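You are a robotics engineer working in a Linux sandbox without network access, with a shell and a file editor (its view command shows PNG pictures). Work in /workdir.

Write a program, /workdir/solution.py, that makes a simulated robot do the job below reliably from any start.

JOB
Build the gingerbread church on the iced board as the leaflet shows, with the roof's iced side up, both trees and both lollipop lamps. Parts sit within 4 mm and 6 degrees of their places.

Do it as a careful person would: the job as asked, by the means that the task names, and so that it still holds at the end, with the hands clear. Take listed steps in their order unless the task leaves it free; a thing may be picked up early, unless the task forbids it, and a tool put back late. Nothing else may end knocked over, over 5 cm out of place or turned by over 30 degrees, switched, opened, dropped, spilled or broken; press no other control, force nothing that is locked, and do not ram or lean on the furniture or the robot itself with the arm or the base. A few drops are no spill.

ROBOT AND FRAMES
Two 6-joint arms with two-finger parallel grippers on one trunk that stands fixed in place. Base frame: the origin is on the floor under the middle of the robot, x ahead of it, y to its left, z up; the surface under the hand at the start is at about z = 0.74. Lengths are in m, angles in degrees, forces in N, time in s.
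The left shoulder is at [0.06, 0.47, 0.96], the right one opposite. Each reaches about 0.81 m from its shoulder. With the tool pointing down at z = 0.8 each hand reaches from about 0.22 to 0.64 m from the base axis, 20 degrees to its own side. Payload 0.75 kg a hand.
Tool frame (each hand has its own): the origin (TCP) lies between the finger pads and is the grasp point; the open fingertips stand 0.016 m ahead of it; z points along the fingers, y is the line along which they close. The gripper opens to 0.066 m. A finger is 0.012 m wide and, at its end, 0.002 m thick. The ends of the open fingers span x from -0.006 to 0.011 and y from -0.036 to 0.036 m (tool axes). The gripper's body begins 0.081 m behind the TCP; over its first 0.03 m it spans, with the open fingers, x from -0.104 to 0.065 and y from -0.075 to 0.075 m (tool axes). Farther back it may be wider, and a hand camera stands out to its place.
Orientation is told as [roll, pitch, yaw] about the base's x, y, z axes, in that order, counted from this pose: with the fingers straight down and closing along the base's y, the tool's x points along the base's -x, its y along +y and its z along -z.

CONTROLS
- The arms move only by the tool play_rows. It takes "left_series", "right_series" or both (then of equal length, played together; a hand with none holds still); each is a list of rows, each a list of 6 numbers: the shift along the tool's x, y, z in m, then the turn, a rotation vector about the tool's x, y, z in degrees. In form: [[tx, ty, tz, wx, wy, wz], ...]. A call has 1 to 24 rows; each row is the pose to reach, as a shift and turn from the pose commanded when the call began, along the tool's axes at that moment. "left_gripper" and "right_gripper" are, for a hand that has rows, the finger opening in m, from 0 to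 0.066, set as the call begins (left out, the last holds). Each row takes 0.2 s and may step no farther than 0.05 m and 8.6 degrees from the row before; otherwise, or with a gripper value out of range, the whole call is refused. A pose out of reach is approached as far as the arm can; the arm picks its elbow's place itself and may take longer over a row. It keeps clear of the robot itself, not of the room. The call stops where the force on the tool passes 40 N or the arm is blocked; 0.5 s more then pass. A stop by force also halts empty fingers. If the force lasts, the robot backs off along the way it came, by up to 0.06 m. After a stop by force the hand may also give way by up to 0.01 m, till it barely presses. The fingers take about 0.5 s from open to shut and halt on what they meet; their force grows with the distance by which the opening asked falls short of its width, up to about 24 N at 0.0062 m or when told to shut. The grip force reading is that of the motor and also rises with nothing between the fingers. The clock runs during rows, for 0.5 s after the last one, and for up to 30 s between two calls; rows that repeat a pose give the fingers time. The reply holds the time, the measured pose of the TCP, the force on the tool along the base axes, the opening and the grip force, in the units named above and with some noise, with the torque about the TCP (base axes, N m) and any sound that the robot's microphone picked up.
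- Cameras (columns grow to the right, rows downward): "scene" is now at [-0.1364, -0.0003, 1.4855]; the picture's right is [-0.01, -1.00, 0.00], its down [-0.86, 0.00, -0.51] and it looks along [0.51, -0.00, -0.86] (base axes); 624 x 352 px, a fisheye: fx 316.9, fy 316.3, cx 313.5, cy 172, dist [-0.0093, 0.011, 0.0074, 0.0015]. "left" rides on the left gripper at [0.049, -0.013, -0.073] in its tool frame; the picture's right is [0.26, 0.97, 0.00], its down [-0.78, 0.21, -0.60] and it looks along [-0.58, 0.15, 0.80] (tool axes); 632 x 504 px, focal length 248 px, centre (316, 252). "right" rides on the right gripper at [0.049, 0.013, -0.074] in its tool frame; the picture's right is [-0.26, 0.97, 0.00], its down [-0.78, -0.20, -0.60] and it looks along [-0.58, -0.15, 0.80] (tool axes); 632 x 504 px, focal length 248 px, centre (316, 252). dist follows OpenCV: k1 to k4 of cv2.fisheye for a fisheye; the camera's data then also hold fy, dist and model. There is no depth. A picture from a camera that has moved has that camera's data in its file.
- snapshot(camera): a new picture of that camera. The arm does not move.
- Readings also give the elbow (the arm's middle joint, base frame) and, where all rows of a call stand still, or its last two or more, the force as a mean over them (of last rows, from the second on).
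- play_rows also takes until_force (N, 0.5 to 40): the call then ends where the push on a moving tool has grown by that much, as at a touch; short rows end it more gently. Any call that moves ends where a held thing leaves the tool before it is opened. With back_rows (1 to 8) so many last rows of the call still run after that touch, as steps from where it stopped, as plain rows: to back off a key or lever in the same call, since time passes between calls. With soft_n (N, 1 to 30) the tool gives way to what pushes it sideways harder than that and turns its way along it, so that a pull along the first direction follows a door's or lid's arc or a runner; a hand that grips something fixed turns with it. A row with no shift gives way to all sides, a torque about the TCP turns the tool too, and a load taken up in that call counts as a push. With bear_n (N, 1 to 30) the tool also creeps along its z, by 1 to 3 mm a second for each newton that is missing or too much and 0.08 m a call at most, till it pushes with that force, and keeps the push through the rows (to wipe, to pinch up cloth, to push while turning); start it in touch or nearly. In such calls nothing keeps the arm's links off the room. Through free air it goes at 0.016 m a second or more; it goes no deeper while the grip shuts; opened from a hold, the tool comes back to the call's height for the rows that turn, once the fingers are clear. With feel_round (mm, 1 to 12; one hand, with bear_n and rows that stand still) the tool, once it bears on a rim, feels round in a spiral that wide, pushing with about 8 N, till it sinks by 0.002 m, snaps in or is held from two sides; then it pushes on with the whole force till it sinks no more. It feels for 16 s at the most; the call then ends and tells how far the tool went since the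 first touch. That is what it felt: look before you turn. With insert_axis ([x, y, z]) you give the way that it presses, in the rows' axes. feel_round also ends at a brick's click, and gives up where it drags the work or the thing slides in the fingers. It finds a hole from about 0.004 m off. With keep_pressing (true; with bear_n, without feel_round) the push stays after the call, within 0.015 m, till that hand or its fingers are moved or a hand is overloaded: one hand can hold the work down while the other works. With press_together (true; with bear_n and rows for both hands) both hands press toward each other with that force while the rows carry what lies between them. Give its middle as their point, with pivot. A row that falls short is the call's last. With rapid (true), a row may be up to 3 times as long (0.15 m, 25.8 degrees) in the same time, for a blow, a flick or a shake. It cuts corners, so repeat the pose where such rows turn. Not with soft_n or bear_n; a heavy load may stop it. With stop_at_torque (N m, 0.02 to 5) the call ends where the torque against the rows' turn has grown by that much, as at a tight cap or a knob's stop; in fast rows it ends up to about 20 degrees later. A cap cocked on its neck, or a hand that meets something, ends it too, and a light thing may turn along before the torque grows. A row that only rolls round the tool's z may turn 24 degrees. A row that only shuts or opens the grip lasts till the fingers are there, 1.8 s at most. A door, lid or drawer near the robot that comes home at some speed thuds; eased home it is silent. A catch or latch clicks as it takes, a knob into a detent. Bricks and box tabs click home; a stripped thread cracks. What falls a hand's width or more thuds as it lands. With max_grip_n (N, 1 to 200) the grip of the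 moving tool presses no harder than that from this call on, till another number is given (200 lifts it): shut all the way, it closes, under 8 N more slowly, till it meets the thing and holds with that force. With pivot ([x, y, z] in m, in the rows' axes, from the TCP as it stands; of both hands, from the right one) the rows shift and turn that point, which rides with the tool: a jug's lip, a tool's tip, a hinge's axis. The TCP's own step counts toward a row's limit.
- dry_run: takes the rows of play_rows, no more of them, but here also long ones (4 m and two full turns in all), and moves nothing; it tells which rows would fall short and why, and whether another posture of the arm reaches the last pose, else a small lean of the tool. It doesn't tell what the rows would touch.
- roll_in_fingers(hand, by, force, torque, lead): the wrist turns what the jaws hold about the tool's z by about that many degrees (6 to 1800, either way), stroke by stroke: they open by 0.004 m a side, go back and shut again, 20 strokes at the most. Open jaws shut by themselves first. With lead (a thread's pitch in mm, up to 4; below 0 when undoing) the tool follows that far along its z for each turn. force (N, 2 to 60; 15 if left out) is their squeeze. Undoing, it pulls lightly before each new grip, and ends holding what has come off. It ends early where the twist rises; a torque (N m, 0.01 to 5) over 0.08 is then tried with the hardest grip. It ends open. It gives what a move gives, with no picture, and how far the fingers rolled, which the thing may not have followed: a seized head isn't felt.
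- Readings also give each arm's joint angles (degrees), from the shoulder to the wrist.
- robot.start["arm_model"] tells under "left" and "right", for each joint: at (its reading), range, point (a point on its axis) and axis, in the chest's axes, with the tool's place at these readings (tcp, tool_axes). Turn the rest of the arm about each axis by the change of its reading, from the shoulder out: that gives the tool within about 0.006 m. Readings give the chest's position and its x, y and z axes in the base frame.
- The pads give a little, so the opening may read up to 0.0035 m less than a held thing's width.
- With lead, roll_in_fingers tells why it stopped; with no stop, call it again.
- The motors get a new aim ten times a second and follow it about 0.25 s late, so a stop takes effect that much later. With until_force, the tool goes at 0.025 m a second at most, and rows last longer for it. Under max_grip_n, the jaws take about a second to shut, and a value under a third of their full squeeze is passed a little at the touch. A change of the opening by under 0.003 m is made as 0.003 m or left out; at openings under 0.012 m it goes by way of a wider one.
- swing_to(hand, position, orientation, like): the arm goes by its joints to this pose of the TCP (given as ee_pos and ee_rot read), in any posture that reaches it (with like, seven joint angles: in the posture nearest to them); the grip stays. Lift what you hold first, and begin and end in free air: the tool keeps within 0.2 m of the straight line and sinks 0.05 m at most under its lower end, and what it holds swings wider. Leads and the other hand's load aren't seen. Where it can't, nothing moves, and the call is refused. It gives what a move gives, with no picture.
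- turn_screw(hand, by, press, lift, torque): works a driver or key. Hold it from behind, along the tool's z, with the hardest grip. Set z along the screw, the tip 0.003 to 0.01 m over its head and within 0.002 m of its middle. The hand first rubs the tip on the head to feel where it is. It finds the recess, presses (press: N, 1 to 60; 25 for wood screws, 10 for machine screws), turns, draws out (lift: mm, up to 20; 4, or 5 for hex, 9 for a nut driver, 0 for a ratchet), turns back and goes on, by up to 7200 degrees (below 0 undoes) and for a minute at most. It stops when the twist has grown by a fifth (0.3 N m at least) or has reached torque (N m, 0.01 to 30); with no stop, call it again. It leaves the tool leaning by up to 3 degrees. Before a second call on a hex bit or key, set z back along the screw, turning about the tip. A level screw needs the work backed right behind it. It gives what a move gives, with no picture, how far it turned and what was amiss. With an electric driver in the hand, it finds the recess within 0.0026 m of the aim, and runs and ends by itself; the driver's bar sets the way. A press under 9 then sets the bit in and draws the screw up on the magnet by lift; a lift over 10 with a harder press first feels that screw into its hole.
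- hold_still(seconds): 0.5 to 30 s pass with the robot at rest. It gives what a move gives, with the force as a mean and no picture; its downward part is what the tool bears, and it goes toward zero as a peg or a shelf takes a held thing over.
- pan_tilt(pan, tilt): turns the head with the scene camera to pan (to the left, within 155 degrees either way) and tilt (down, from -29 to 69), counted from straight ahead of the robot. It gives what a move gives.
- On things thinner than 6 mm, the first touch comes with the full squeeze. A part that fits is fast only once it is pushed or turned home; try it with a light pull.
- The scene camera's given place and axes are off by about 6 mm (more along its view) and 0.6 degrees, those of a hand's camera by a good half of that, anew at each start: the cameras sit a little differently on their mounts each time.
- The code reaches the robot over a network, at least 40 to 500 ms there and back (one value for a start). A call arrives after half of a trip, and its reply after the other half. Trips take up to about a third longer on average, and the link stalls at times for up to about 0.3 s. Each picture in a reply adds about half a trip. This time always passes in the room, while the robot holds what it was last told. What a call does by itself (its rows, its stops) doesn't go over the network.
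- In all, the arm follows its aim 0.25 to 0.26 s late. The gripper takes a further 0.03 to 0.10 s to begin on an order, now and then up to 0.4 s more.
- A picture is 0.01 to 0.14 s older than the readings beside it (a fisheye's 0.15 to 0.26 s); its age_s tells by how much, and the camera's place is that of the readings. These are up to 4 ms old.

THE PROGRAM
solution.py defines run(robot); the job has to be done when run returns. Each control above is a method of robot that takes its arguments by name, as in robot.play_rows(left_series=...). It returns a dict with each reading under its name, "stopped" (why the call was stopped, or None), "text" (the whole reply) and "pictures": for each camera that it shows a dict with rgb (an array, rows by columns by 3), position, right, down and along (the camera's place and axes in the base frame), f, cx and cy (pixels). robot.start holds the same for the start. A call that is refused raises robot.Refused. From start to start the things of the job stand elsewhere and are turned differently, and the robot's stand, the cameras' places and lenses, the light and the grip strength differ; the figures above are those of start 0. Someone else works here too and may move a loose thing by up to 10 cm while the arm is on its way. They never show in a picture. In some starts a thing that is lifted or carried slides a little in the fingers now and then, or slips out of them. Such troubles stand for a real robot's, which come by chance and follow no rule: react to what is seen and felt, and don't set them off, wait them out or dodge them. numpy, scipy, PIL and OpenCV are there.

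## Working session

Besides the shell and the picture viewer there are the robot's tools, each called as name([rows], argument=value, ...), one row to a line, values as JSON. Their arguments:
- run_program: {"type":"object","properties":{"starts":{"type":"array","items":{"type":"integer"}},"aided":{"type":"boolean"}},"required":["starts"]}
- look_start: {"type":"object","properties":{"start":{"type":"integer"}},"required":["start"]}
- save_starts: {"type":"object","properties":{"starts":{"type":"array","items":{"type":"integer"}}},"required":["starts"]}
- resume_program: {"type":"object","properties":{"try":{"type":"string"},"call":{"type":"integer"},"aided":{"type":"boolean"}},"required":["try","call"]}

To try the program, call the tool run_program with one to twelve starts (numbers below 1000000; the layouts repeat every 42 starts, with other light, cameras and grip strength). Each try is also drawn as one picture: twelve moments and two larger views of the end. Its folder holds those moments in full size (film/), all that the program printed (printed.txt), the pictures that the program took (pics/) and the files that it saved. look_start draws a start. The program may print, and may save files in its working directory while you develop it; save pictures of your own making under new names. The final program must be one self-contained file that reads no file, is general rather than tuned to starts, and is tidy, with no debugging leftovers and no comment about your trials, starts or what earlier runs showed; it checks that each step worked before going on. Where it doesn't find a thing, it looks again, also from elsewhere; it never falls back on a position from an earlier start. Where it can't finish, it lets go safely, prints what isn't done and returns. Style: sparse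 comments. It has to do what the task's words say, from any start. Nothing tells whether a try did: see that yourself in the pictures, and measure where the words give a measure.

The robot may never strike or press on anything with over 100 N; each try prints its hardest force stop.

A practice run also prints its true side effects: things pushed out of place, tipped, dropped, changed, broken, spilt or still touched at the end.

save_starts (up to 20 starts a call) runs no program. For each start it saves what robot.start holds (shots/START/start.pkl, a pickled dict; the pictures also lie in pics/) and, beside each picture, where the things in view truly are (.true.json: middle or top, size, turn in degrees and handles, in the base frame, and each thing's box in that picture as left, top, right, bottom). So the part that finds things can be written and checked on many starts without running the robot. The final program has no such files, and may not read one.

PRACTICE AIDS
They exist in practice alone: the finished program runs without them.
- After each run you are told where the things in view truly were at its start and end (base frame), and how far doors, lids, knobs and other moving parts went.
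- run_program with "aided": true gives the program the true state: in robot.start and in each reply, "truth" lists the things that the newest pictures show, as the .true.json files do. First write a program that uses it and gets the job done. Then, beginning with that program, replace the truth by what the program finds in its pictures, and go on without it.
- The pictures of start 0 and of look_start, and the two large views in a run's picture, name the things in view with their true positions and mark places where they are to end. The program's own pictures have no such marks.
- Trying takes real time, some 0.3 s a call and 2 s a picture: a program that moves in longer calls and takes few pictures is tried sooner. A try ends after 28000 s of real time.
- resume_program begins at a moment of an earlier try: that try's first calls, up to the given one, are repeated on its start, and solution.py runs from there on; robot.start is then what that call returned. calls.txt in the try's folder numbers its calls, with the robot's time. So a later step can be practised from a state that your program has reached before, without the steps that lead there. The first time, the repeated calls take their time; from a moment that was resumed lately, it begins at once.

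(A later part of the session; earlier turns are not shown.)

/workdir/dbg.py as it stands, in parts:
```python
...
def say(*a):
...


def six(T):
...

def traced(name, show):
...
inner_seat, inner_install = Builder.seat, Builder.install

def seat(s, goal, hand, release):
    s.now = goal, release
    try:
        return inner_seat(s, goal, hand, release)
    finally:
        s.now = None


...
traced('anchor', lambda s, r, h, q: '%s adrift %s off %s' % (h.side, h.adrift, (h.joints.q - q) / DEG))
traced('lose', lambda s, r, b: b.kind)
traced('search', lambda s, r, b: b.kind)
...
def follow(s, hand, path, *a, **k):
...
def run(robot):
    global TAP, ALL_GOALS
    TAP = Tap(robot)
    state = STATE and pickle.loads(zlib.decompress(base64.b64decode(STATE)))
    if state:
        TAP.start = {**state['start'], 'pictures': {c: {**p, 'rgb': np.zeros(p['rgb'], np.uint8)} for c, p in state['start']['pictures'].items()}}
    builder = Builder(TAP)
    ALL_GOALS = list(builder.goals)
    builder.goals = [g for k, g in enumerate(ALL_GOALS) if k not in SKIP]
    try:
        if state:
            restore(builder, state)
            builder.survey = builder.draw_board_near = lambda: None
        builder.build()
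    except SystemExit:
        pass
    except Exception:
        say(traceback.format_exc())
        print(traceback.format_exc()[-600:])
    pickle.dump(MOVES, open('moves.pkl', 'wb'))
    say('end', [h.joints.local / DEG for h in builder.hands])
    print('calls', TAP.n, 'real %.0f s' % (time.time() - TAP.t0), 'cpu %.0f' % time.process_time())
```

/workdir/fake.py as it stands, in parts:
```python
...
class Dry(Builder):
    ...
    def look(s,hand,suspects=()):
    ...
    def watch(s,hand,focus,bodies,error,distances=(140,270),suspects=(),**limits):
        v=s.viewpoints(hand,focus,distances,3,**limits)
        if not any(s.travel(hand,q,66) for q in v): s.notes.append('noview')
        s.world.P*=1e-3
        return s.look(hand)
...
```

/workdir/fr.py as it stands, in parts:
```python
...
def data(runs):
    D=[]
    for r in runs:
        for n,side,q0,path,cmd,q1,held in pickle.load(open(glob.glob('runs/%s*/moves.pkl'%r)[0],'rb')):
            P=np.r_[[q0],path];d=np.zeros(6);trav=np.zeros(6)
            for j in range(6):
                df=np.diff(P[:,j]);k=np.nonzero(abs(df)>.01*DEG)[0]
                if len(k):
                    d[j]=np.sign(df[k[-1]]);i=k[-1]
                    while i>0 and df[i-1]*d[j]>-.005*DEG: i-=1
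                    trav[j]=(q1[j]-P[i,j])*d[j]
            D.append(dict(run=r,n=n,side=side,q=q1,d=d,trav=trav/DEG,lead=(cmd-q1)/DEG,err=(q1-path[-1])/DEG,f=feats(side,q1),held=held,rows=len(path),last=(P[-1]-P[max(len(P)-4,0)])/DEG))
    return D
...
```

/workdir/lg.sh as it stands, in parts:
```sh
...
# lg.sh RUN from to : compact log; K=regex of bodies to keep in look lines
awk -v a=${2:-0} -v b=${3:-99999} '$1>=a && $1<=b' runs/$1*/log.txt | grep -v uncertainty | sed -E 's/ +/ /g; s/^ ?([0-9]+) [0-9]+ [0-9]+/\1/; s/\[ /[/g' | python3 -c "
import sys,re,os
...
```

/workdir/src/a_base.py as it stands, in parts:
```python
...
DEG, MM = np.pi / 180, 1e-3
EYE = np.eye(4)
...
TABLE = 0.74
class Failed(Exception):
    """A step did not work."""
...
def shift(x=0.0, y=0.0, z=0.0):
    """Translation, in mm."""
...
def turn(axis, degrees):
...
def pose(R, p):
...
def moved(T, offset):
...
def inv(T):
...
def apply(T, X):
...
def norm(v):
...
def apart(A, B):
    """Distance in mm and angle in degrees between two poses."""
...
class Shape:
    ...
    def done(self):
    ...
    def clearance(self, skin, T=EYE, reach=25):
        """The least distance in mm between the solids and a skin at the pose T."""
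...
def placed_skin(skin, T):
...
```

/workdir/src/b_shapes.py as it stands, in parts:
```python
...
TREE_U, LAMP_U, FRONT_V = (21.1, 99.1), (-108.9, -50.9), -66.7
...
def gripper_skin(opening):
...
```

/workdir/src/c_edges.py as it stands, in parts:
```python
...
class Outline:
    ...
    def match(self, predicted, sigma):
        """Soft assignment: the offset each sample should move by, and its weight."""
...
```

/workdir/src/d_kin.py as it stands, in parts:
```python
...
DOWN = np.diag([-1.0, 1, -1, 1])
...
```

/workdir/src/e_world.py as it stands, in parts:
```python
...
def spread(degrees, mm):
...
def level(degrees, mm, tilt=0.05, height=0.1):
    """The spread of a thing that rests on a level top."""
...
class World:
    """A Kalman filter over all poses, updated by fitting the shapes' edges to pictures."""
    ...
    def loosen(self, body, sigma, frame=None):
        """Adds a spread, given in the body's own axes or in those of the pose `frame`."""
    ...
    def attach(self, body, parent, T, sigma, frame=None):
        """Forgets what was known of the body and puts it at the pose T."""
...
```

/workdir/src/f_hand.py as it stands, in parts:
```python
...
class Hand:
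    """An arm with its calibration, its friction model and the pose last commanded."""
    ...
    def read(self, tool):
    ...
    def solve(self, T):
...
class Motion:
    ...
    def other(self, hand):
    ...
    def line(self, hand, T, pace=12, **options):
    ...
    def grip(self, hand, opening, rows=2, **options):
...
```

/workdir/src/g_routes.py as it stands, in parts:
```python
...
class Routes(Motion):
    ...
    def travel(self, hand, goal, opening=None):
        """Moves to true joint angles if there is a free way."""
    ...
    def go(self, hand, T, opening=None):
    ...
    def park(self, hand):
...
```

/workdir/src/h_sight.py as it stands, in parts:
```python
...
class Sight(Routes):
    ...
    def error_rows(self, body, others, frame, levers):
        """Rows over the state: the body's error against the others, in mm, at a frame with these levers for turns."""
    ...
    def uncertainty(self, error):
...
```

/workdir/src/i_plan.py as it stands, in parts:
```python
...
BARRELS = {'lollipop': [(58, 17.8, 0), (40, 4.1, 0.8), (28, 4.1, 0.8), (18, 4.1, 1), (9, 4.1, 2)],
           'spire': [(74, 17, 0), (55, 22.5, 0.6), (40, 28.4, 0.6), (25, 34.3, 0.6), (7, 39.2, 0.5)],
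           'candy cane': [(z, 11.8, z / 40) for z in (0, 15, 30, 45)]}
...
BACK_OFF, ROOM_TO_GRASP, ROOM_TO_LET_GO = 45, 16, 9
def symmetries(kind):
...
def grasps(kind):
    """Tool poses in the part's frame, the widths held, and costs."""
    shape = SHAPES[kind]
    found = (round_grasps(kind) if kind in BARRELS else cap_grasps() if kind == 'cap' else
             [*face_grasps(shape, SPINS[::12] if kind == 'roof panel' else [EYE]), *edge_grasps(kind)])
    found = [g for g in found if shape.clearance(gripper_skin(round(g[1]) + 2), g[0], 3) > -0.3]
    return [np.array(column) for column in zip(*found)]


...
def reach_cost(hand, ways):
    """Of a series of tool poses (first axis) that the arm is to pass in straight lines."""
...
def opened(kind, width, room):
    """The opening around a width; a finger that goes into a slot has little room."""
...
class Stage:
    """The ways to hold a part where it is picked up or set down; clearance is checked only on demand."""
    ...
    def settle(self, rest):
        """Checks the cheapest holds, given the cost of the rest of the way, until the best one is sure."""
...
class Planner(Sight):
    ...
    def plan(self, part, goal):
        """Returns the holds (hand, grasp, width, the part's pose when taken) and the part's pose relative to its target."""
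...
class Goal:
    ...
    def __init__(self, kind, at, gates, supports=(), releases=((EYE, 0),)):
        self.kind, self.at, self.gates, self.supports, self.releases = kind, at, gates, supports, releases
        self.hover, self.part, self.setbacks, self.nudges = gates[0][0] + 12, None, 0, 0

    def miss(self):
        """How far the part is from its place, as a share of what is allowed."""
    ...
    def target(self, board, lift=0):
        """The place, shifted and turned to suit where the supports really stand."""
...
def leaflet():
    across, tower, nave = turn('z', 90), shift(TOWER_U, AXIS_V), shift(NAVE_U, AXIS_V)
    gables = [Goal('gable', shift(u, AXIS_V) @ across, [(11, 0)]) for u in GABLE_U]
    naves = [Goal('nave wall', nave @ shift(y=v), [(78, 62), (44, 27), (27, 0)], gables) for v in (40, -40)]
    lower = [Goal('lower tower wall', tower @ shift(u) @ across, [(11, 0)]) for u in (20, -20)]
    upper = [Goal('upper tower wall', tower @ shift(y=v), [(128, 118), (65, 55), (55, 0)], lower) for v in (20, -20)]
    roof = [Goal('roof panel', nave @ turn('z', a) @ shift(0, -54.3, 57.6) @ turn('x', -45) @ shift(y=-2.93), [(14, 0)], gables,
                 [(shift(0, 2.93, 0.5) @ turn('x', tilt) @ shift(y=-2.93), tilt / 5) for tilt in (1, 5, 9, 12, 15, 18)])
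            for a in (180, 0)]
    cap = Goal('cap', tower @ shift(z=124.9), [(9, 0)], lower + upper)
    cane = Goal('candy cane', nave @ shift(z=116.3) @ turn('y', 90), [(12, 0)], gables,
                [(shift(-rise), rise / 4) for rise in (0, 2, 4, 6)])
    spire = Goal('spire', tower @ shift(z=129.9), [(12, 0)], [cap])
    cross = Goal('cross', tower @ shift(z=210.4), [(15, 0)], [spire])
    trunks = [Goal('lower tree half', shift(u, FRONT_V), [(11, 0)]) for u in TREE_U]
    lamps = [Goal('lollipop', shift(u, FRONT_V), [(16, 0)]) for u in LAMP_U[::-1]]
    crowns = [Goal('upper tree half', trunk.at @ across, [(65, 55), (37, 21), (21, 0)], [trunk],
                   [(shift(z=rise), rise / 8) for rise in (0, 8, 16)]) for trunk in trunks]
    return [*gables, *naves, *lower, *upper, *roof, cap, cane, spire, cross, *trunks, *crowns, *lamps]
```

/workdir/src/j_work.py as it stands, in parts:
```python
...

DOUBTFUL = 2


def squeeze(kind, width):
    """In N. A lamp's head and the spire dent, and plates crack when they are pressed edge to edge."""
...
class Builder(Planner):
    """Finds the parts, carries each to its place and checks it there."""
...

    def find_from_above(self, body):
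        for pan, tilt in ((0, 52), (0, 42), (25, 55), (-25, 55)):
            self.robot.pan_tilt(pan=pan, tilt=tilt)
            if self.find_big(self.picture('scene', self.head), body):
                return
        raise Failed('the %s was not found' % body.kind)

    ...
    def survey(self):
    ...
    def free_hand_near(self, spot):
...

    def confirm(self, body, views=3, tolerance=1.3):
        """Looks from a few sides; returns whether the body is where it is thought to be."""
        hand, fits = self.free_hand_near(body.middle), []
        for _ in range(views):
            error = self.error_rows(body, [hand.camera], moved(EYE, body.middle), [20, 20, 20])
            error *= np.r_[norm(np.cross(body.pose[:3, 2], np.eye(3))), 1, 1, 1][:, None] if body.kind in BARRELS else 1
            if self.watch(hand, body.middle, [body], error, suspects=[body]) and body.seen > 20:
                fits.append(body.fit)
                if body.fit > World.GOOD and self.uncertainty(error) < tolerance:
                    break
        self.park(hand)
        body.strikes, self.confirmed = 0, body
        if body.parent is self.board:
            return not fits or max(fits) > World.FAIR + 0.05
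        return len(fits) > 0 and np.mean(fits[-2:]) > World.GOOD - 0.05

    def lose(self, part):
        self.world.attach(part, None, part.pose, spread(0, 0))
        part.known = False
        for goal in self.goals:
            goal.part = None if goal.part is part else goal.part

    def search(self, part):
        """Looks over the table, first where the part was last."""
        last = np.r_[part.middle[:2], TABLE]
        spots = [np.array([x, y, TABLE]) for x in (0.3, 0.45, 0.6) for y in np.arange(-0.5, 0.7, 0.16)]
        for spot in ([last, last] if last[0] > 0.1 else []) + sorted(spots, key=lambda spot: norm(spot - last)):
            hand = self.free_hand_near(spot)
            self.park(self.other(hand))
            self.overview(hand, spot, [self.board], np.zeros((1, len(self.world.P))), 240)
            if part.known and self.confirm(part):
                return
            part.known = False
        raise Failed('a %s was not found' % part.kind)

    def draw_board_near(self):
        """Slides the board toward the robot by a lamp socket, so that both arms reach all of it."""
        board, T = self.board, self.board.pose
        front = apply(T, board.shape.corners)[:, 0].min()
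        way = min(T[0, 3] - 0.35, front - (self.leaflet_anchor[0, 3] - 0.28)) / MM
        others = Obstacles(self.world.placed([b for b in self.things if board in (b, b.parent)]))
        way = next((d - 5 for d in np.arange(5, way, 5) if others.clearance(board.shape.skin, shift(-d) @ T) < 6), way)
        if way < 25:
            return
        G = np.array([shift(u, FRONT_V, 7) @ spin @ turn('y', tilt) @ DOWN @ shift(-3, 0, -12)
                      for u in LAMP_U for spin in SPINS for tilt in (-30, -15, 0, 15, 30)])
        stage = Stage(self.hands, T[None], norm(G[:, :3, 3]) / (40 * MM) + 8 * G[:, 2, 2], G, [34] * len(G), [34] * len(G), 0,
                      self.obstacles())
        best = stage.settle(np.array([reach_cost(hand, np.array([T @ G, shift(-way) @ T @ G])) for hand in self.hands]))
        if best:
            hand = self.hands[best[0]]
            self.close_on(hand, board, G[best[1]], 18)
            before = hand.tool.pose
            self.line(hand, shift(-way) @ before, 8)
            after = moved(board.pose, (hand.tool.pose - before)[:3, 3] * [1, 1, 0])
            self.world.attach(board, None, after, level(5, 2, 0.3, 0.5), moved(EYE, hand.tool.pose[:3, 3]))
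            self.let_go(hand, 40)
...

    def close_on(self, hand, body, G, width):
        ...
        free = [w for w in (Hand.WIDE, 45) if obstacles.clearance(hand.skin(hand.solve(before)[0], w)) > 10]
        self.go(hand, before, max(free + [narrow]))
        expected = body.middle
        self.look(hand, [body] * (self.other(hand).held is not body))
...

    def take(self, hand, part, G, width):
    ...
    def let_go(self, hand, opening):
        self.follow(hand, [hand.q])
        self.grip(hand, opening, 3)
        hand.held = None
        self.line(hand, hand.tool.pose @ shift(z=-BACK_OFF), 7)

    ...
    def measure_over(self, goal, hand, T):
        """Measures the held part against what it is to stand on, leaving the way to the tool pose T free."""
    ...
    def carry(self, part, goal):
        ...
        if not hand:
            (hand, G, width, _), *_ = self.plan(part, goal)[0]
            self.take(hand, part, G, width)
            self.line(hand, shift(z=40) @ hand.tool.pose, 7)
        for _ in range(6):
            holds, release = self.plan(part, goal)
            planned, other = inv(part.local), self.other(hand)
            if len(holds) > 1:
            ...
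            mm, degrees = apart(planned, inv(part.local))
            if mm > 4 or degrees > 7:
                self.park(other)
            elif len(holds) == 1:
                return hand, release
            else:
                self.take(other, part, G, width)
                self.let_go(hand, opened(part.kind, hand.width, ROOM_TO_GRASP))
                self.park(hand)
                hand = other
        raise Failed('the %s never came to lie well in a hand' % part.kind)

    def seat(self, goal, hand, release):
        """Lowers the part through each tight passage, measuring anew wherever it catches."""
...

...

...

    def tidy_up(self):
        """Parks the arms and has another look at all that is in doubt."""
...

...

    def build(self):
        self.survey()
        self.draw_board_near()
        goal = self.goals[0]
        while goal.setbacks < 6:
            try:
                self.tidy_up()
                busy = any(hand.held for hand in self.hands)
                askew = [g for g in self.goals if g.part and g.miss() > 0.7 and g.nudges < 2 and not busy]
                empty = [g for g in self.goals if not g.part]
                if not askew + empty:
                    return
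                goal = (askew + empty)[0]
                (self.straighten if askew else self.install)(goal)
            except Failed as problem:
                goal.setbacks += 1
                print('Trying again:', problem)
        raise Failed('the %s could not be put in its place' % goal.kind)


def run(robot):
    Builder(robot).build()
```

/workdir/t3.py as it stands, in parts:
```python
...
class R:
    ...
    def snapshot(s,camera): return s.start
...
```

View /workdir/tmp/a.png

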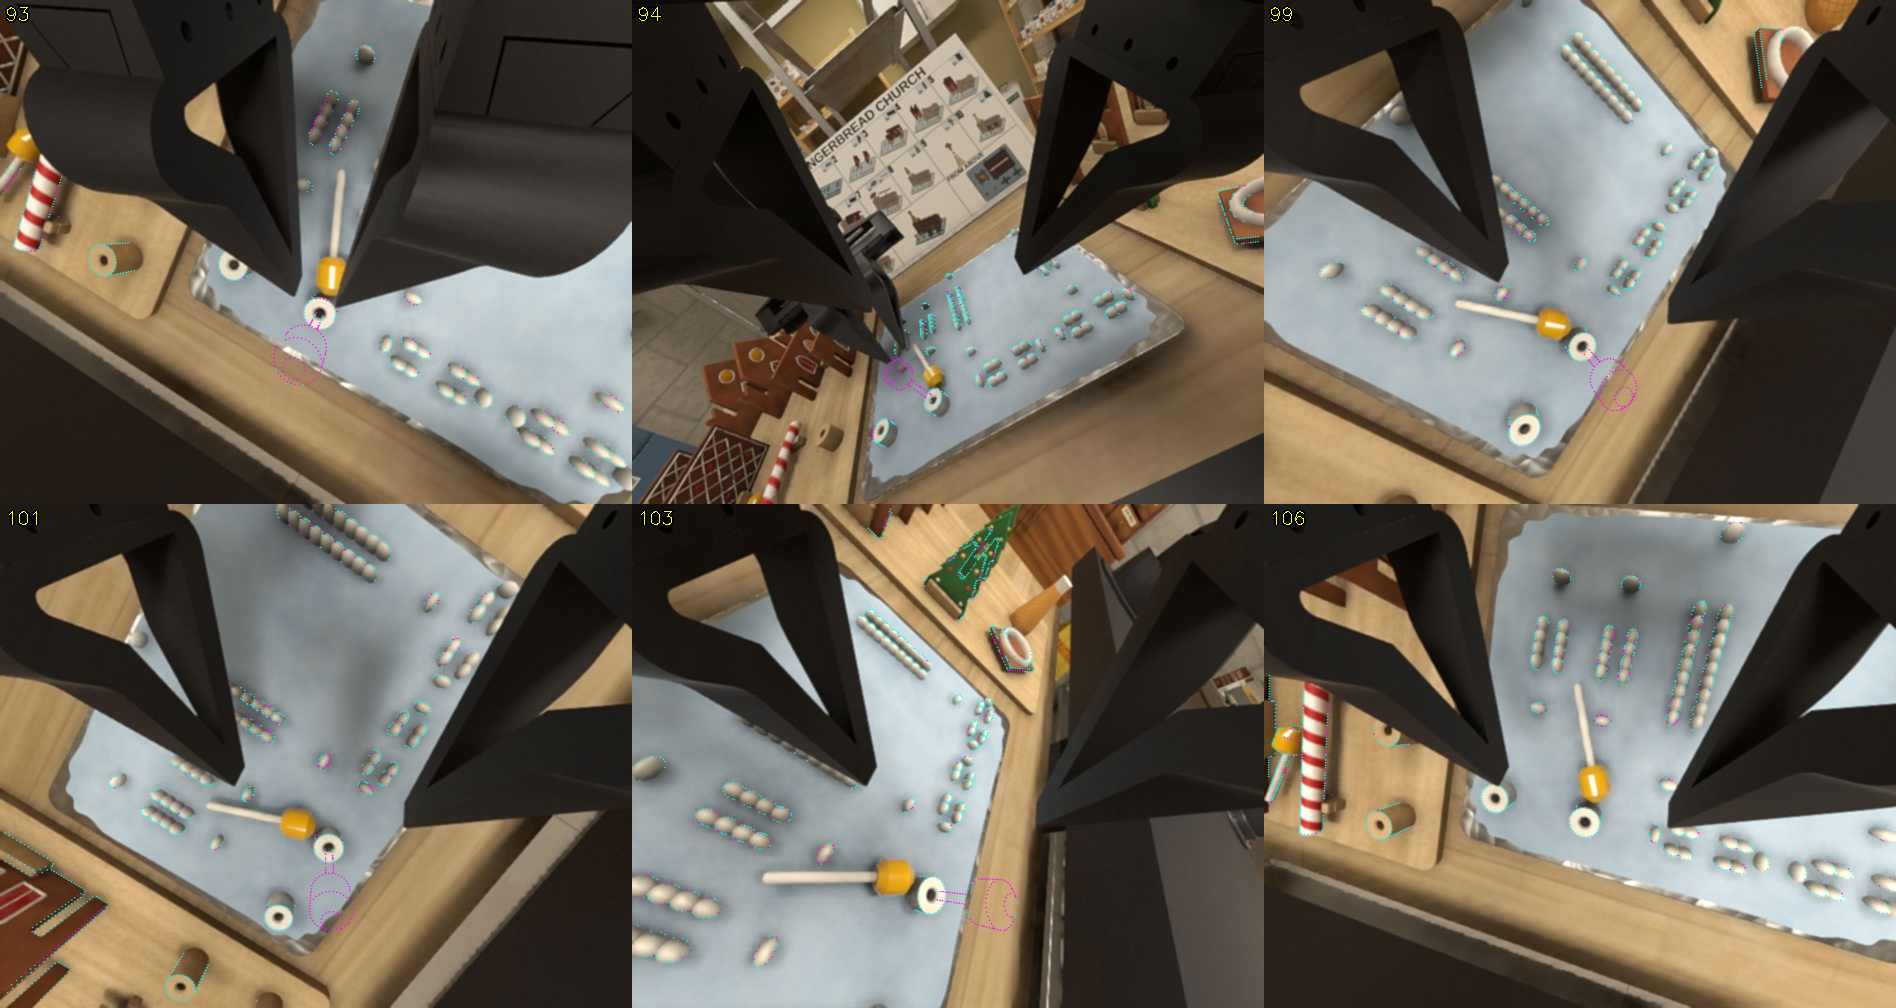

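```bash
cd /workdir
python3 - <<'E'
s=open('src/j_work.py').read()
def rep(a,b):
    global s
    assert s.count(a)==1,(s.count(a),a)
    s=s.replace(a,b)
rep("""        self.follow(hand, [hand.q])
        self.grip(hand, opening, 3)
""","""        if hand.held and hand.held.kind == 'lollipop':
            self.grip(hand, hand.opening + 3.2, 5)  # It stays upright best if it lands between close fingers.
        else:
            self.follow(hand, [hand.q])
        self.grip(hand, opening, 3)
""")
old=s[s.index("    def seat(self"):s.index("    def tidy_up(self")]
new='''    def seat(self, goal, hand, release, exactly=False):
        """Lowers the part through each tight passage, measuring anew wherever it catches, and lets go."""
        part = hand.held

        def place(lift):
            return shift(z=lift) @ (self.board.pose @ goal.at if exactly else goal.target(self.board, lift)) @ release

        def move(lift, pace):
            self.line(hand, place(lift) @ inv(part.local), pace)

        def height():
            return (hand.tool.pose - place(0) @ inv(part.local))[2, 3] / MM

        def measure():
            self.world.loosen(self.board, level(0.1, 0.4))
            for support in goal.supports:
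                self.world.loosen(support.part, spread(0.4, 0.3))
            self.measure_over(goal, hand, place(0) @ inv(part.local))

        def landed():
            if 0.8 < height() < 3:
                measure()
                return (apply(part.pose, part.shape.corners) - apply(place(0), part.shape.corners))[:, 2].max() < 2.2 * MM
            return height() < 3

        try:
            for start, end in [(start, end) for start, end in goal.gates if not end or height() > end]:
                if exactly:
                    move(3, 3)
                    measure()
                elif height() > start + 3:
                    move(start, 6)
                for attempt in range(8):
                    move(end - 2 - attempt / 4, 4)
                    if height() < end + 2 if end else landed():
                        break
                    move(start, 6)
                    measure()
                else:
                    raise Failed('the %s does not go in' % part.kind)
            for _ in range(4 * (part.kind == 'lollipop')):
                if apart(part.pose, place(-2))[0] > 1.1:
                    move(2, 3)
                    move(-2, 2)
        except Failed:
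            self.line(hand, shift(z=max(goal.hover - height(), 0)) @ hand.tool.pose, 5)
            raise
        self.leave(goal, hand)

    def leave(self, goal, hand):
        """Lets go of the part in its place and looks at what it and its supports do."""
        part, world, supports = hand.held, self.world, [g.part for g in goal.supports]
        world.attach(part, self.board, goal.target(self.board), spread(goal.play, 1.2))
        goal.part = part
        self.let_go(hand, opened(part.kind, hand.width, ROOM_TO_LET_GO))
        world.loosen(self.board, level(0.1, 0.3))
        for support in supports:
            world.loosen(support, spread((1.5, 0.4, 0.4), 0.4))
        fits = []
        for looker in (self.other(hand), hand):
            self.look(looker, [part, *supports])
            fits += [part.fit] if part.seen > 25 else []
        if min(fits, default=0) < World.GOOD - 0.05 or goal.miss() > ASKEW:
            part.strikes = DOUBTFUL

    def straighten(self, goal):
        """Takes hold of a part that stands a little off, and sets it right."""
        part, (G, widths, costs) = goal.part, grasps(goal.kind)
        goal.nudges -= 1
        costs = costs + 0.5 * self.rng.random(len(costs))
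        openings = [opened(goal.kind, w, ROOM_TO_LET_GO) for w in widths]
        stage = Stage(self.hands, part.pose @ symmetries(goal.kind), costs, G, widths, openings, 15, self.obstacles([part]))
        if best := stage.settle(0):
            hand = self.hands[best[0]]
            self.take(hand, part, inv(part.pose) @ stage.chosen[best] @ G[best[1]], widths[best[1]])
            self.seat(goal, hand, goal.releases[0][0], exactly=True)

    def inspect(self):
        """Looks the finished church over once more, the parts that topple easily first."""
        for goal in self.goals:
            self.world.loosen(goal.part, spread(goal.play if goal.kind == 'lollipop' else 0.7, 0.5))
        for goal in self.goals[::-1]:
            if self.uncertainty(self.pose_error(goal.part, self.board)) > 1.2 and not self.confirm(goal.part, 2, 1, self.board):
                goal.part.strikes = DOUBTFUL

'''
s=s.replace(old,new)
rep("DOUBTFUL = 2\n","DOUBTFUL, ASKEW = 2, 0.7\n")
old=s[s.index("    def confirm(self"):s.index("    def lose(self")]
new='''    def pose_error(self, body, against):
        error = self.error_rows(body, [against], moved(EYE, body.middle), [20, 20, 20])
        return error * (np.r_[norm(np.cross(body.pose[:3, 2], np.eye(3))), 1, 1, 1][:, None] if body.kind in BARRELS else 1)

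    def confirm(self, body, views=3, tolerance=1.3):
        """Looks from a few sides; returns whether the body is where it is thought to be."""
        hand, fits, placed = self.free_hand_near(body.middle), [], body.parent is self.board
        self.park(self.other(hand))
        for _ in range(views):
            error = self.pose_error(body, self.board if placed else hand.camera)
            if self.watch(hand, body.middle, [body] + [self.board] * placed, error, suspects=[body]) and body.seen > 20:
                fits.append(body.fit)
                if body.fit > World.GOOD and self.uncertainty(error) < tolerance:
                    break
        body.strikes, self.confirmed = 0, body
        if placed:
            return not fits or max(fits) > World.FAIR + 0.05
        return len(fits) > 0 and np.mean(fits[-2:]) > World.GOOD - 0.05

'''
s=s.replace(old,new)
rep("not self.confirm(goal.part, 2, 1, self.board)","not self.confirm(goal.part, 2, 1)")
rep("""        self.go(hand, before, max(free + [narrow]))
""","""        self.go(hand, before, max(free + [narrow]))
""")
rep("""            (hand, G, width, _), *_ = self.plan(part, goal)[0]
""","""            (hand, G, width, _), *_ = self.plan(part, goal)[0]
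            self.park(self.other(hand))
""")
rep("""            hand = self.hands[best[0]]
            self.take(hand, part, inv""","""            hand = self.hands[best[0]]
            self.park(self.other(hand))
            self.take(hand, part, inv""")
rep("""            hand = self.hands[best[0]]
            self.close_on(hand, board""","""            hand = self.hands[best[0]]
            self.park(self.other(hand))
            self.close_on(hand, board""")
old=s[s.index("    def build(self"):]
new='''    def build(self):
        self.survey()
        inspected, goal = False, self.goals[0]
        while goal.setbacks < 7:
            try:
                self.tidy_up()
                busy = any(hand.held for hand in self.hands)
                askew = [g for g in self.goals if g.part and g.miss() > ASKEW and g.nudges and not busy]
                empty = [g for g in self.goals if not g.part]
                if askew or empty:
                    inspected, goal = False, (askew + empty)[0]
                    if not busy and len(empty) == len(self.goals):
                        self.draw_board_near()
                    (self.straighten if askew else self.install)(goal)
                elif inspected:
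                    return
                else:
                    self.inspect()
                    inspected = True
            except Failed as problem:
                goal.setbacks += 1
                print('Trying again:', problem)
        raise Failed('the %s could not be put in its place' % goal.kind)

    def set_down(self, hand):
        """Lays what the hand holds on a free spot."""
        obstacles, options = self.obstacles([hand.held], [self.other(hand)]), []
        skin = np.r_[gripper_skin(Hand.WIDE), placed_skin(hand.held.shape.skin, hand.held.local)]
        for x, y, yaw, tilt, roll in self.rng.uniform((250, -550, 0, 0, 0), (600, 550, 360, 80, 360), (1500, 5)):
            T = shift(x, y) @ turn('z', yaw) @ turn('y', tilt) @ DOWN @ turn('z', roll)
            T[2, 3] = TABLE + 11 * MM - (apply(T, skin[:, :3])[:, 2] - skin[:, 3]).min()
            if np.isfinite(reach_cost(hand, np.array([T, shift(z=50) @ T, T @ shift(z=-BACK_OFF)]))):
                options.append(T)
        for T in sorted(options, key=lambda T: apply(T @ hand.held.local, hand.held.shape.middle)[2]):
            if obstacles.clearance(hand.skin(hand.solve(T)[0], Hand.WIDE)) > 2 and self.travel(hand, hand.solve(shift(z=50) @ T)[0]):
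                self.line(hand, T, 5)
                break
        self.lose(hand.held)
        self.let_go(hand, min(hand.width + ROOM_TO_GRASP, Hand.WIDE))

    def finish(self):
        """Frees and parks the hands, and tells what is not done."""
        for hand in self.hands:
            with contextlib.suppress(Failed):
                if hand.held:
                    self.set_down(hand)
            with contextlib.suppress(Failed):
                self.park(hand)
        for goal in self.goals:
            if not goal.part or goal.miss() > 1:
                print('Not done: %s %s.' % (goal.kind, 'sits askew' if goal.part else 'is not in its place'))


def run(robot):
    builder = Builder(robot)
    try:
        builder.build()
    except Failed as problem:
        print('Giving up:', problem)
    builder.finish()
'''
s=s.replace(old,new)
rep("raise Failed('a %s was not found' % part.kind)","raise Failed('the %s was not found' % part.kind)")
open('src/j_work.py','w').write(s)

s=open('src/i_plan.py').read()
rep("""    found = [g for g in found if shape.clearance(gripper_skin(round(g[1]) + 2), g[0], 3) > -0.3]
""","""    found = [(G, width, cost) for G, width, cost in found if shape.clearance(gripper_skin(round(width) + 2), G, 3) > -0.3]
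    if kind in BARRELS:
        found = [(G, width, cost) for G, width, cost in found for skin in [gripper_skin(opened(kind, width, ROOM_TO_LET_GO))]
                 if all(shape.clearance(skin, G @ shift(z=-back), 3) > 2 for back in (10, 20, 30, 40))]
""")
rep("""        self.hover, self.part, self.setbacks, self.nudges = gates[0][0] + 12, None, 0, 0
""","""        self.hover, self.part, self.setbacks = gates[0][0] + 12, None, 0
        self.play, self.nudges = (5, 8) if kind == 'lollipop' else (1.5, 3)
""")
rep("shift(u, FRONT_V), [(16, 0)]) for u in LAMP_U[::-1]]","shift(u, FRONT_V), [(12, 0)], releases=[(shift(z=4), 0)]) for u in LAMP_U[::-1]]")
open('src/i_plan.py','w').write(s)

s=open('dbg.py').read()
rep("""def seat(s, goal, hand, release):
    s.now = goal, release
    try:
        return inner_seat(s, goal, hand, release)""","""def seat(s, goal, hand, release, **k):
    s.now = goal, release
    try:
        return inner_seat(s, goal, hand, release, **k)""")
rep("""            builder.survey = builder.draw_board_near = lambda: None
        builder.build()
""","""            builder.survey = lambda: None
        try:
            builder.build()
        except Failed as e:
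            print('Giving up:', e)
        builder.finish()
        for k, g in enumerate(ALL_GOALS):
            if g.part:
                say('final', k, g.kind, six(inv(g.at) @ g.part.local), 'miss %.2f' % g.miss())
        if TAP.truth:
            for name in ('scene', 'left', 'right'):
                TAP.snapshot(camera=name)
                say('truth', name, TAP.truth)
""")
rep("traced('lose'","traced('inspect', lambda s, r: 'done')\ntraced('seat', lambda s, r, *a, **k: '')\ntraced('lose'")
open('dbg.py','w').write(s)
E
grep -n "def tidy_up" -A22 src/j_work.py
```

```text
297:    def tidy_up(self):
298-        """Parks the arms and has another look at all that is in doubt."""
299-        for hand in self.hands:
300-            if hand.held and hand.opening < max(hand.width - 7, 0.5):
301-                self.lose(hand.held)
302-                hand.held = None
303-        for hand in sorted(self.hands, key=lambda hand: bool(hand.held)):
304-            self.park(hand)
305-        for body in self.things:
306-            if body.known and body.strikes >= DOUBTFUL and body not in [hand.held for hand in self.hands] and not self.confirm(body):
307-                if body in self.parts:
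308-                    self.lose(body)
309-                else:
310-                    self.find_from_above(body)
311-                    self.confirm(body)
312-        for goal in self.goals:
313-            if goal.part and (goal.part.parent is not self.board or goal.miss() > 3):
314-                goal.part = None
315-
316-    def install(self, goal):
317-        spare = [p for p in self.parts if p.kind == goal.kind and p not in [g.part for g in self.goals]]
318-        held = [hand.held for hand in self.hands]
319-        spare.sort(key=lambda p: (p not in held, not p.known, norm(p.middle - self.board.middle)))
```

```bash
cd /workdir && cat > ed.py <<'E'
"""Small editing helper: with Ed('j') as e: e.rep(a,b); e.cut(a,b,new)"""
import glob
class Ed:
    def __init__(s,k): s.f=k if '.' in k else glob.glob('/workdir/src/%s_*.py'%k)[0]; s.s=open(s.f).read()
    def __enter__(s): return s
    def __exit__(s,t,*a):
        if t is None: open(s.f,'w').write(s.s)
    def rep(s,a,b):
        assert s.s.count(a)==1,(s.s.count(a),a); s.s=s.s.replace(a,b)
    def cut(s,a,b,new):
        i=s.s.index(a); j=s.s.index(b,i) if b else len(s.s); s.s=s.s[:i]+new+s.s[j:]
E
python3 - <<'E'
from ed import Ed
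with Ed('j') as e:
    e.rep("            if 0.8 < height() < 3:\n","            if height() < 3 and (height() > 0.8 or squeeze(part.kind, hand.width) < 6):\n")
    e.rep("""        self.survey()
        inspected, goal""","""        self.survey()
        for _ in range(3):
            with contextlib.suppress(Failed):
                self.tidy_up()
                self.draw_board_near()
        inspected, goal""")
    e.rep("""                    if not busy and len(empty) == len(self.goals):
                        self.draw_board_near()
""","")
    e.rep("""            self.seat(goal, hand, goal.releases[0][0], exactly=True)
""","""            if any(goal in g.supports and g.part for g in self.goals):
                with contextlib.suppress(Failed):
                    self.line(hand, shift(z=-1.5) @ self.board.pose @ goal.at @ inv(part.local), 3)
                self.leave(goal, hand)
            else:
                self.seat(goal, hand, goal.releases[0][0], exactly=True)
""")
    e.rep("""            self.line(hand, shift(z=40) @ hand.tool.pose, 7)
        for _ in range(6):
""","""            self.line(hand, shift(z=40) @ hand.tool.pose, 7)
        for _ in range(6):
            self.park(self.other(hand))
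""")
    e.rep("""            if mm > 4 or degrees > 7:
                self.park(other)
            elif len(holds) == 1:
                return hand, release
            else:
                self.take(other, part, G, width)
                self.let_go(hand, opened(part.kind, hand.width, ROOM_TO_GRASP))
                self.park(hand)
                hand = other
""","""            if mm > 4 or degrees > 7:
                continue
            if len(holds) == 1:
                return hand, release
            self.take(other, part, G, width)
            self.let_go(hand, opened(part.kind, hand.width, ROOM_TO_GRASP))
            hand = other
""")
    e.rep("""    def find_from_above(self, body):
""","""    def find_from_above(self, body):
        for hand in self.hands:
            self.park(hand)
""")
with Ed('dbg.py') as e:
    e.rep("            builder.survey = lambda: None\n","            builder.survey = builder.draw_board_near = lambda: None\n")
with Ed('fake.py') as e:
    e.rep("""        s.world.P*=1e-3""","""        s.world.P*=1e-3""")
E
(timeout 500 python3 fake.py 0 5 19 > tmp/f1.txt 2>&1 &  timeout 500 python3 fake.py 1 20 27 > tmp/f2.txt 2>&1; wait); cat tmp/f1.txt tmp/f2.txt | cut -c1-250
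```

```text
0 bx 0.511->0.390 by 0.04 L L L L RL RL RL RL L L R L(9) R R R R R R L L calls 461 rows 5168 71s
5 bx 0.360->0.360 by 0.14 L L L L R R R R L L R L(24) R R L RL RL RL FAILED no way to carry the lollipop calls 380 rows 4058 91s
19 bx 0.421->0.350 by 0.12 L L L L R R RL RL L L L L(9) R RL L noview RLRL RL R L L calls 501 rows 5566 77s
1 bx 0.439->0.350 by 0.12 L L L L RL RL RL RL L L L L(10) R R R R R R L LRL calls 487 rows 5456 75s
20 bx 0.453->0.377 by 0.11 L L L L R R RL RL L noview L L L(22) R RL R RL R R L LR calls 472 rows 5154 91s
27 bx 0.460->0.432 by 0.08 L L L L R R RL RL L L R L(9) R R RL RL FAILED no free way for the left arm calls 373 rows 4087 54s
```

```bash
cd /workdir && python3 mk.py; cat > sm.py <<'E'
"""sm.py RUN : one summary per start."""
import sys,glob,re
for d in sorted(glob.glob('runs/%s*'%sys.argv[1])):
    L=open(d+'/log.txt').read().split('\n');out=[];last=None
    for l in L:
        m=re.match(r'\s*(\d+)\s+\d+\s+\d+ (.*)',l)
        if not m: continue
        n,t=m.groups()
        if t.startswith('====='): out.append('%s@%s'%(t.split()[1],n))
        elif t.startswith('FAILED'):
            msg=t.split(' ',3)[3]
            if (n,msg)!=last: out.append('\n     [%s %s: %s]'%(n,t.split()[2],msg[:90]))
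            last=(n,msg)
        elif t.startswith('straighten'): out.append('<str %s %s>'%(n,t.split('[')[0][11:].strip()))
        elif t.startswith('lose'): out.append('<%s %s>'%(n,t.strip()))
        elif t.startswith('!!'): out.append('\n     {%s %s}'%(n,t[3:130]))
        elif t.startswith('Traceback'): out.append('TRACEBACK')
        elif t.startswith('final') and float(t.split('miss')[1])>.6: out.append('\n     '+re.sub(' +',' ',t))
    print(d[5:],L[-2].split()[:3],' '.join(out))
E
```

```text
(no output)
```

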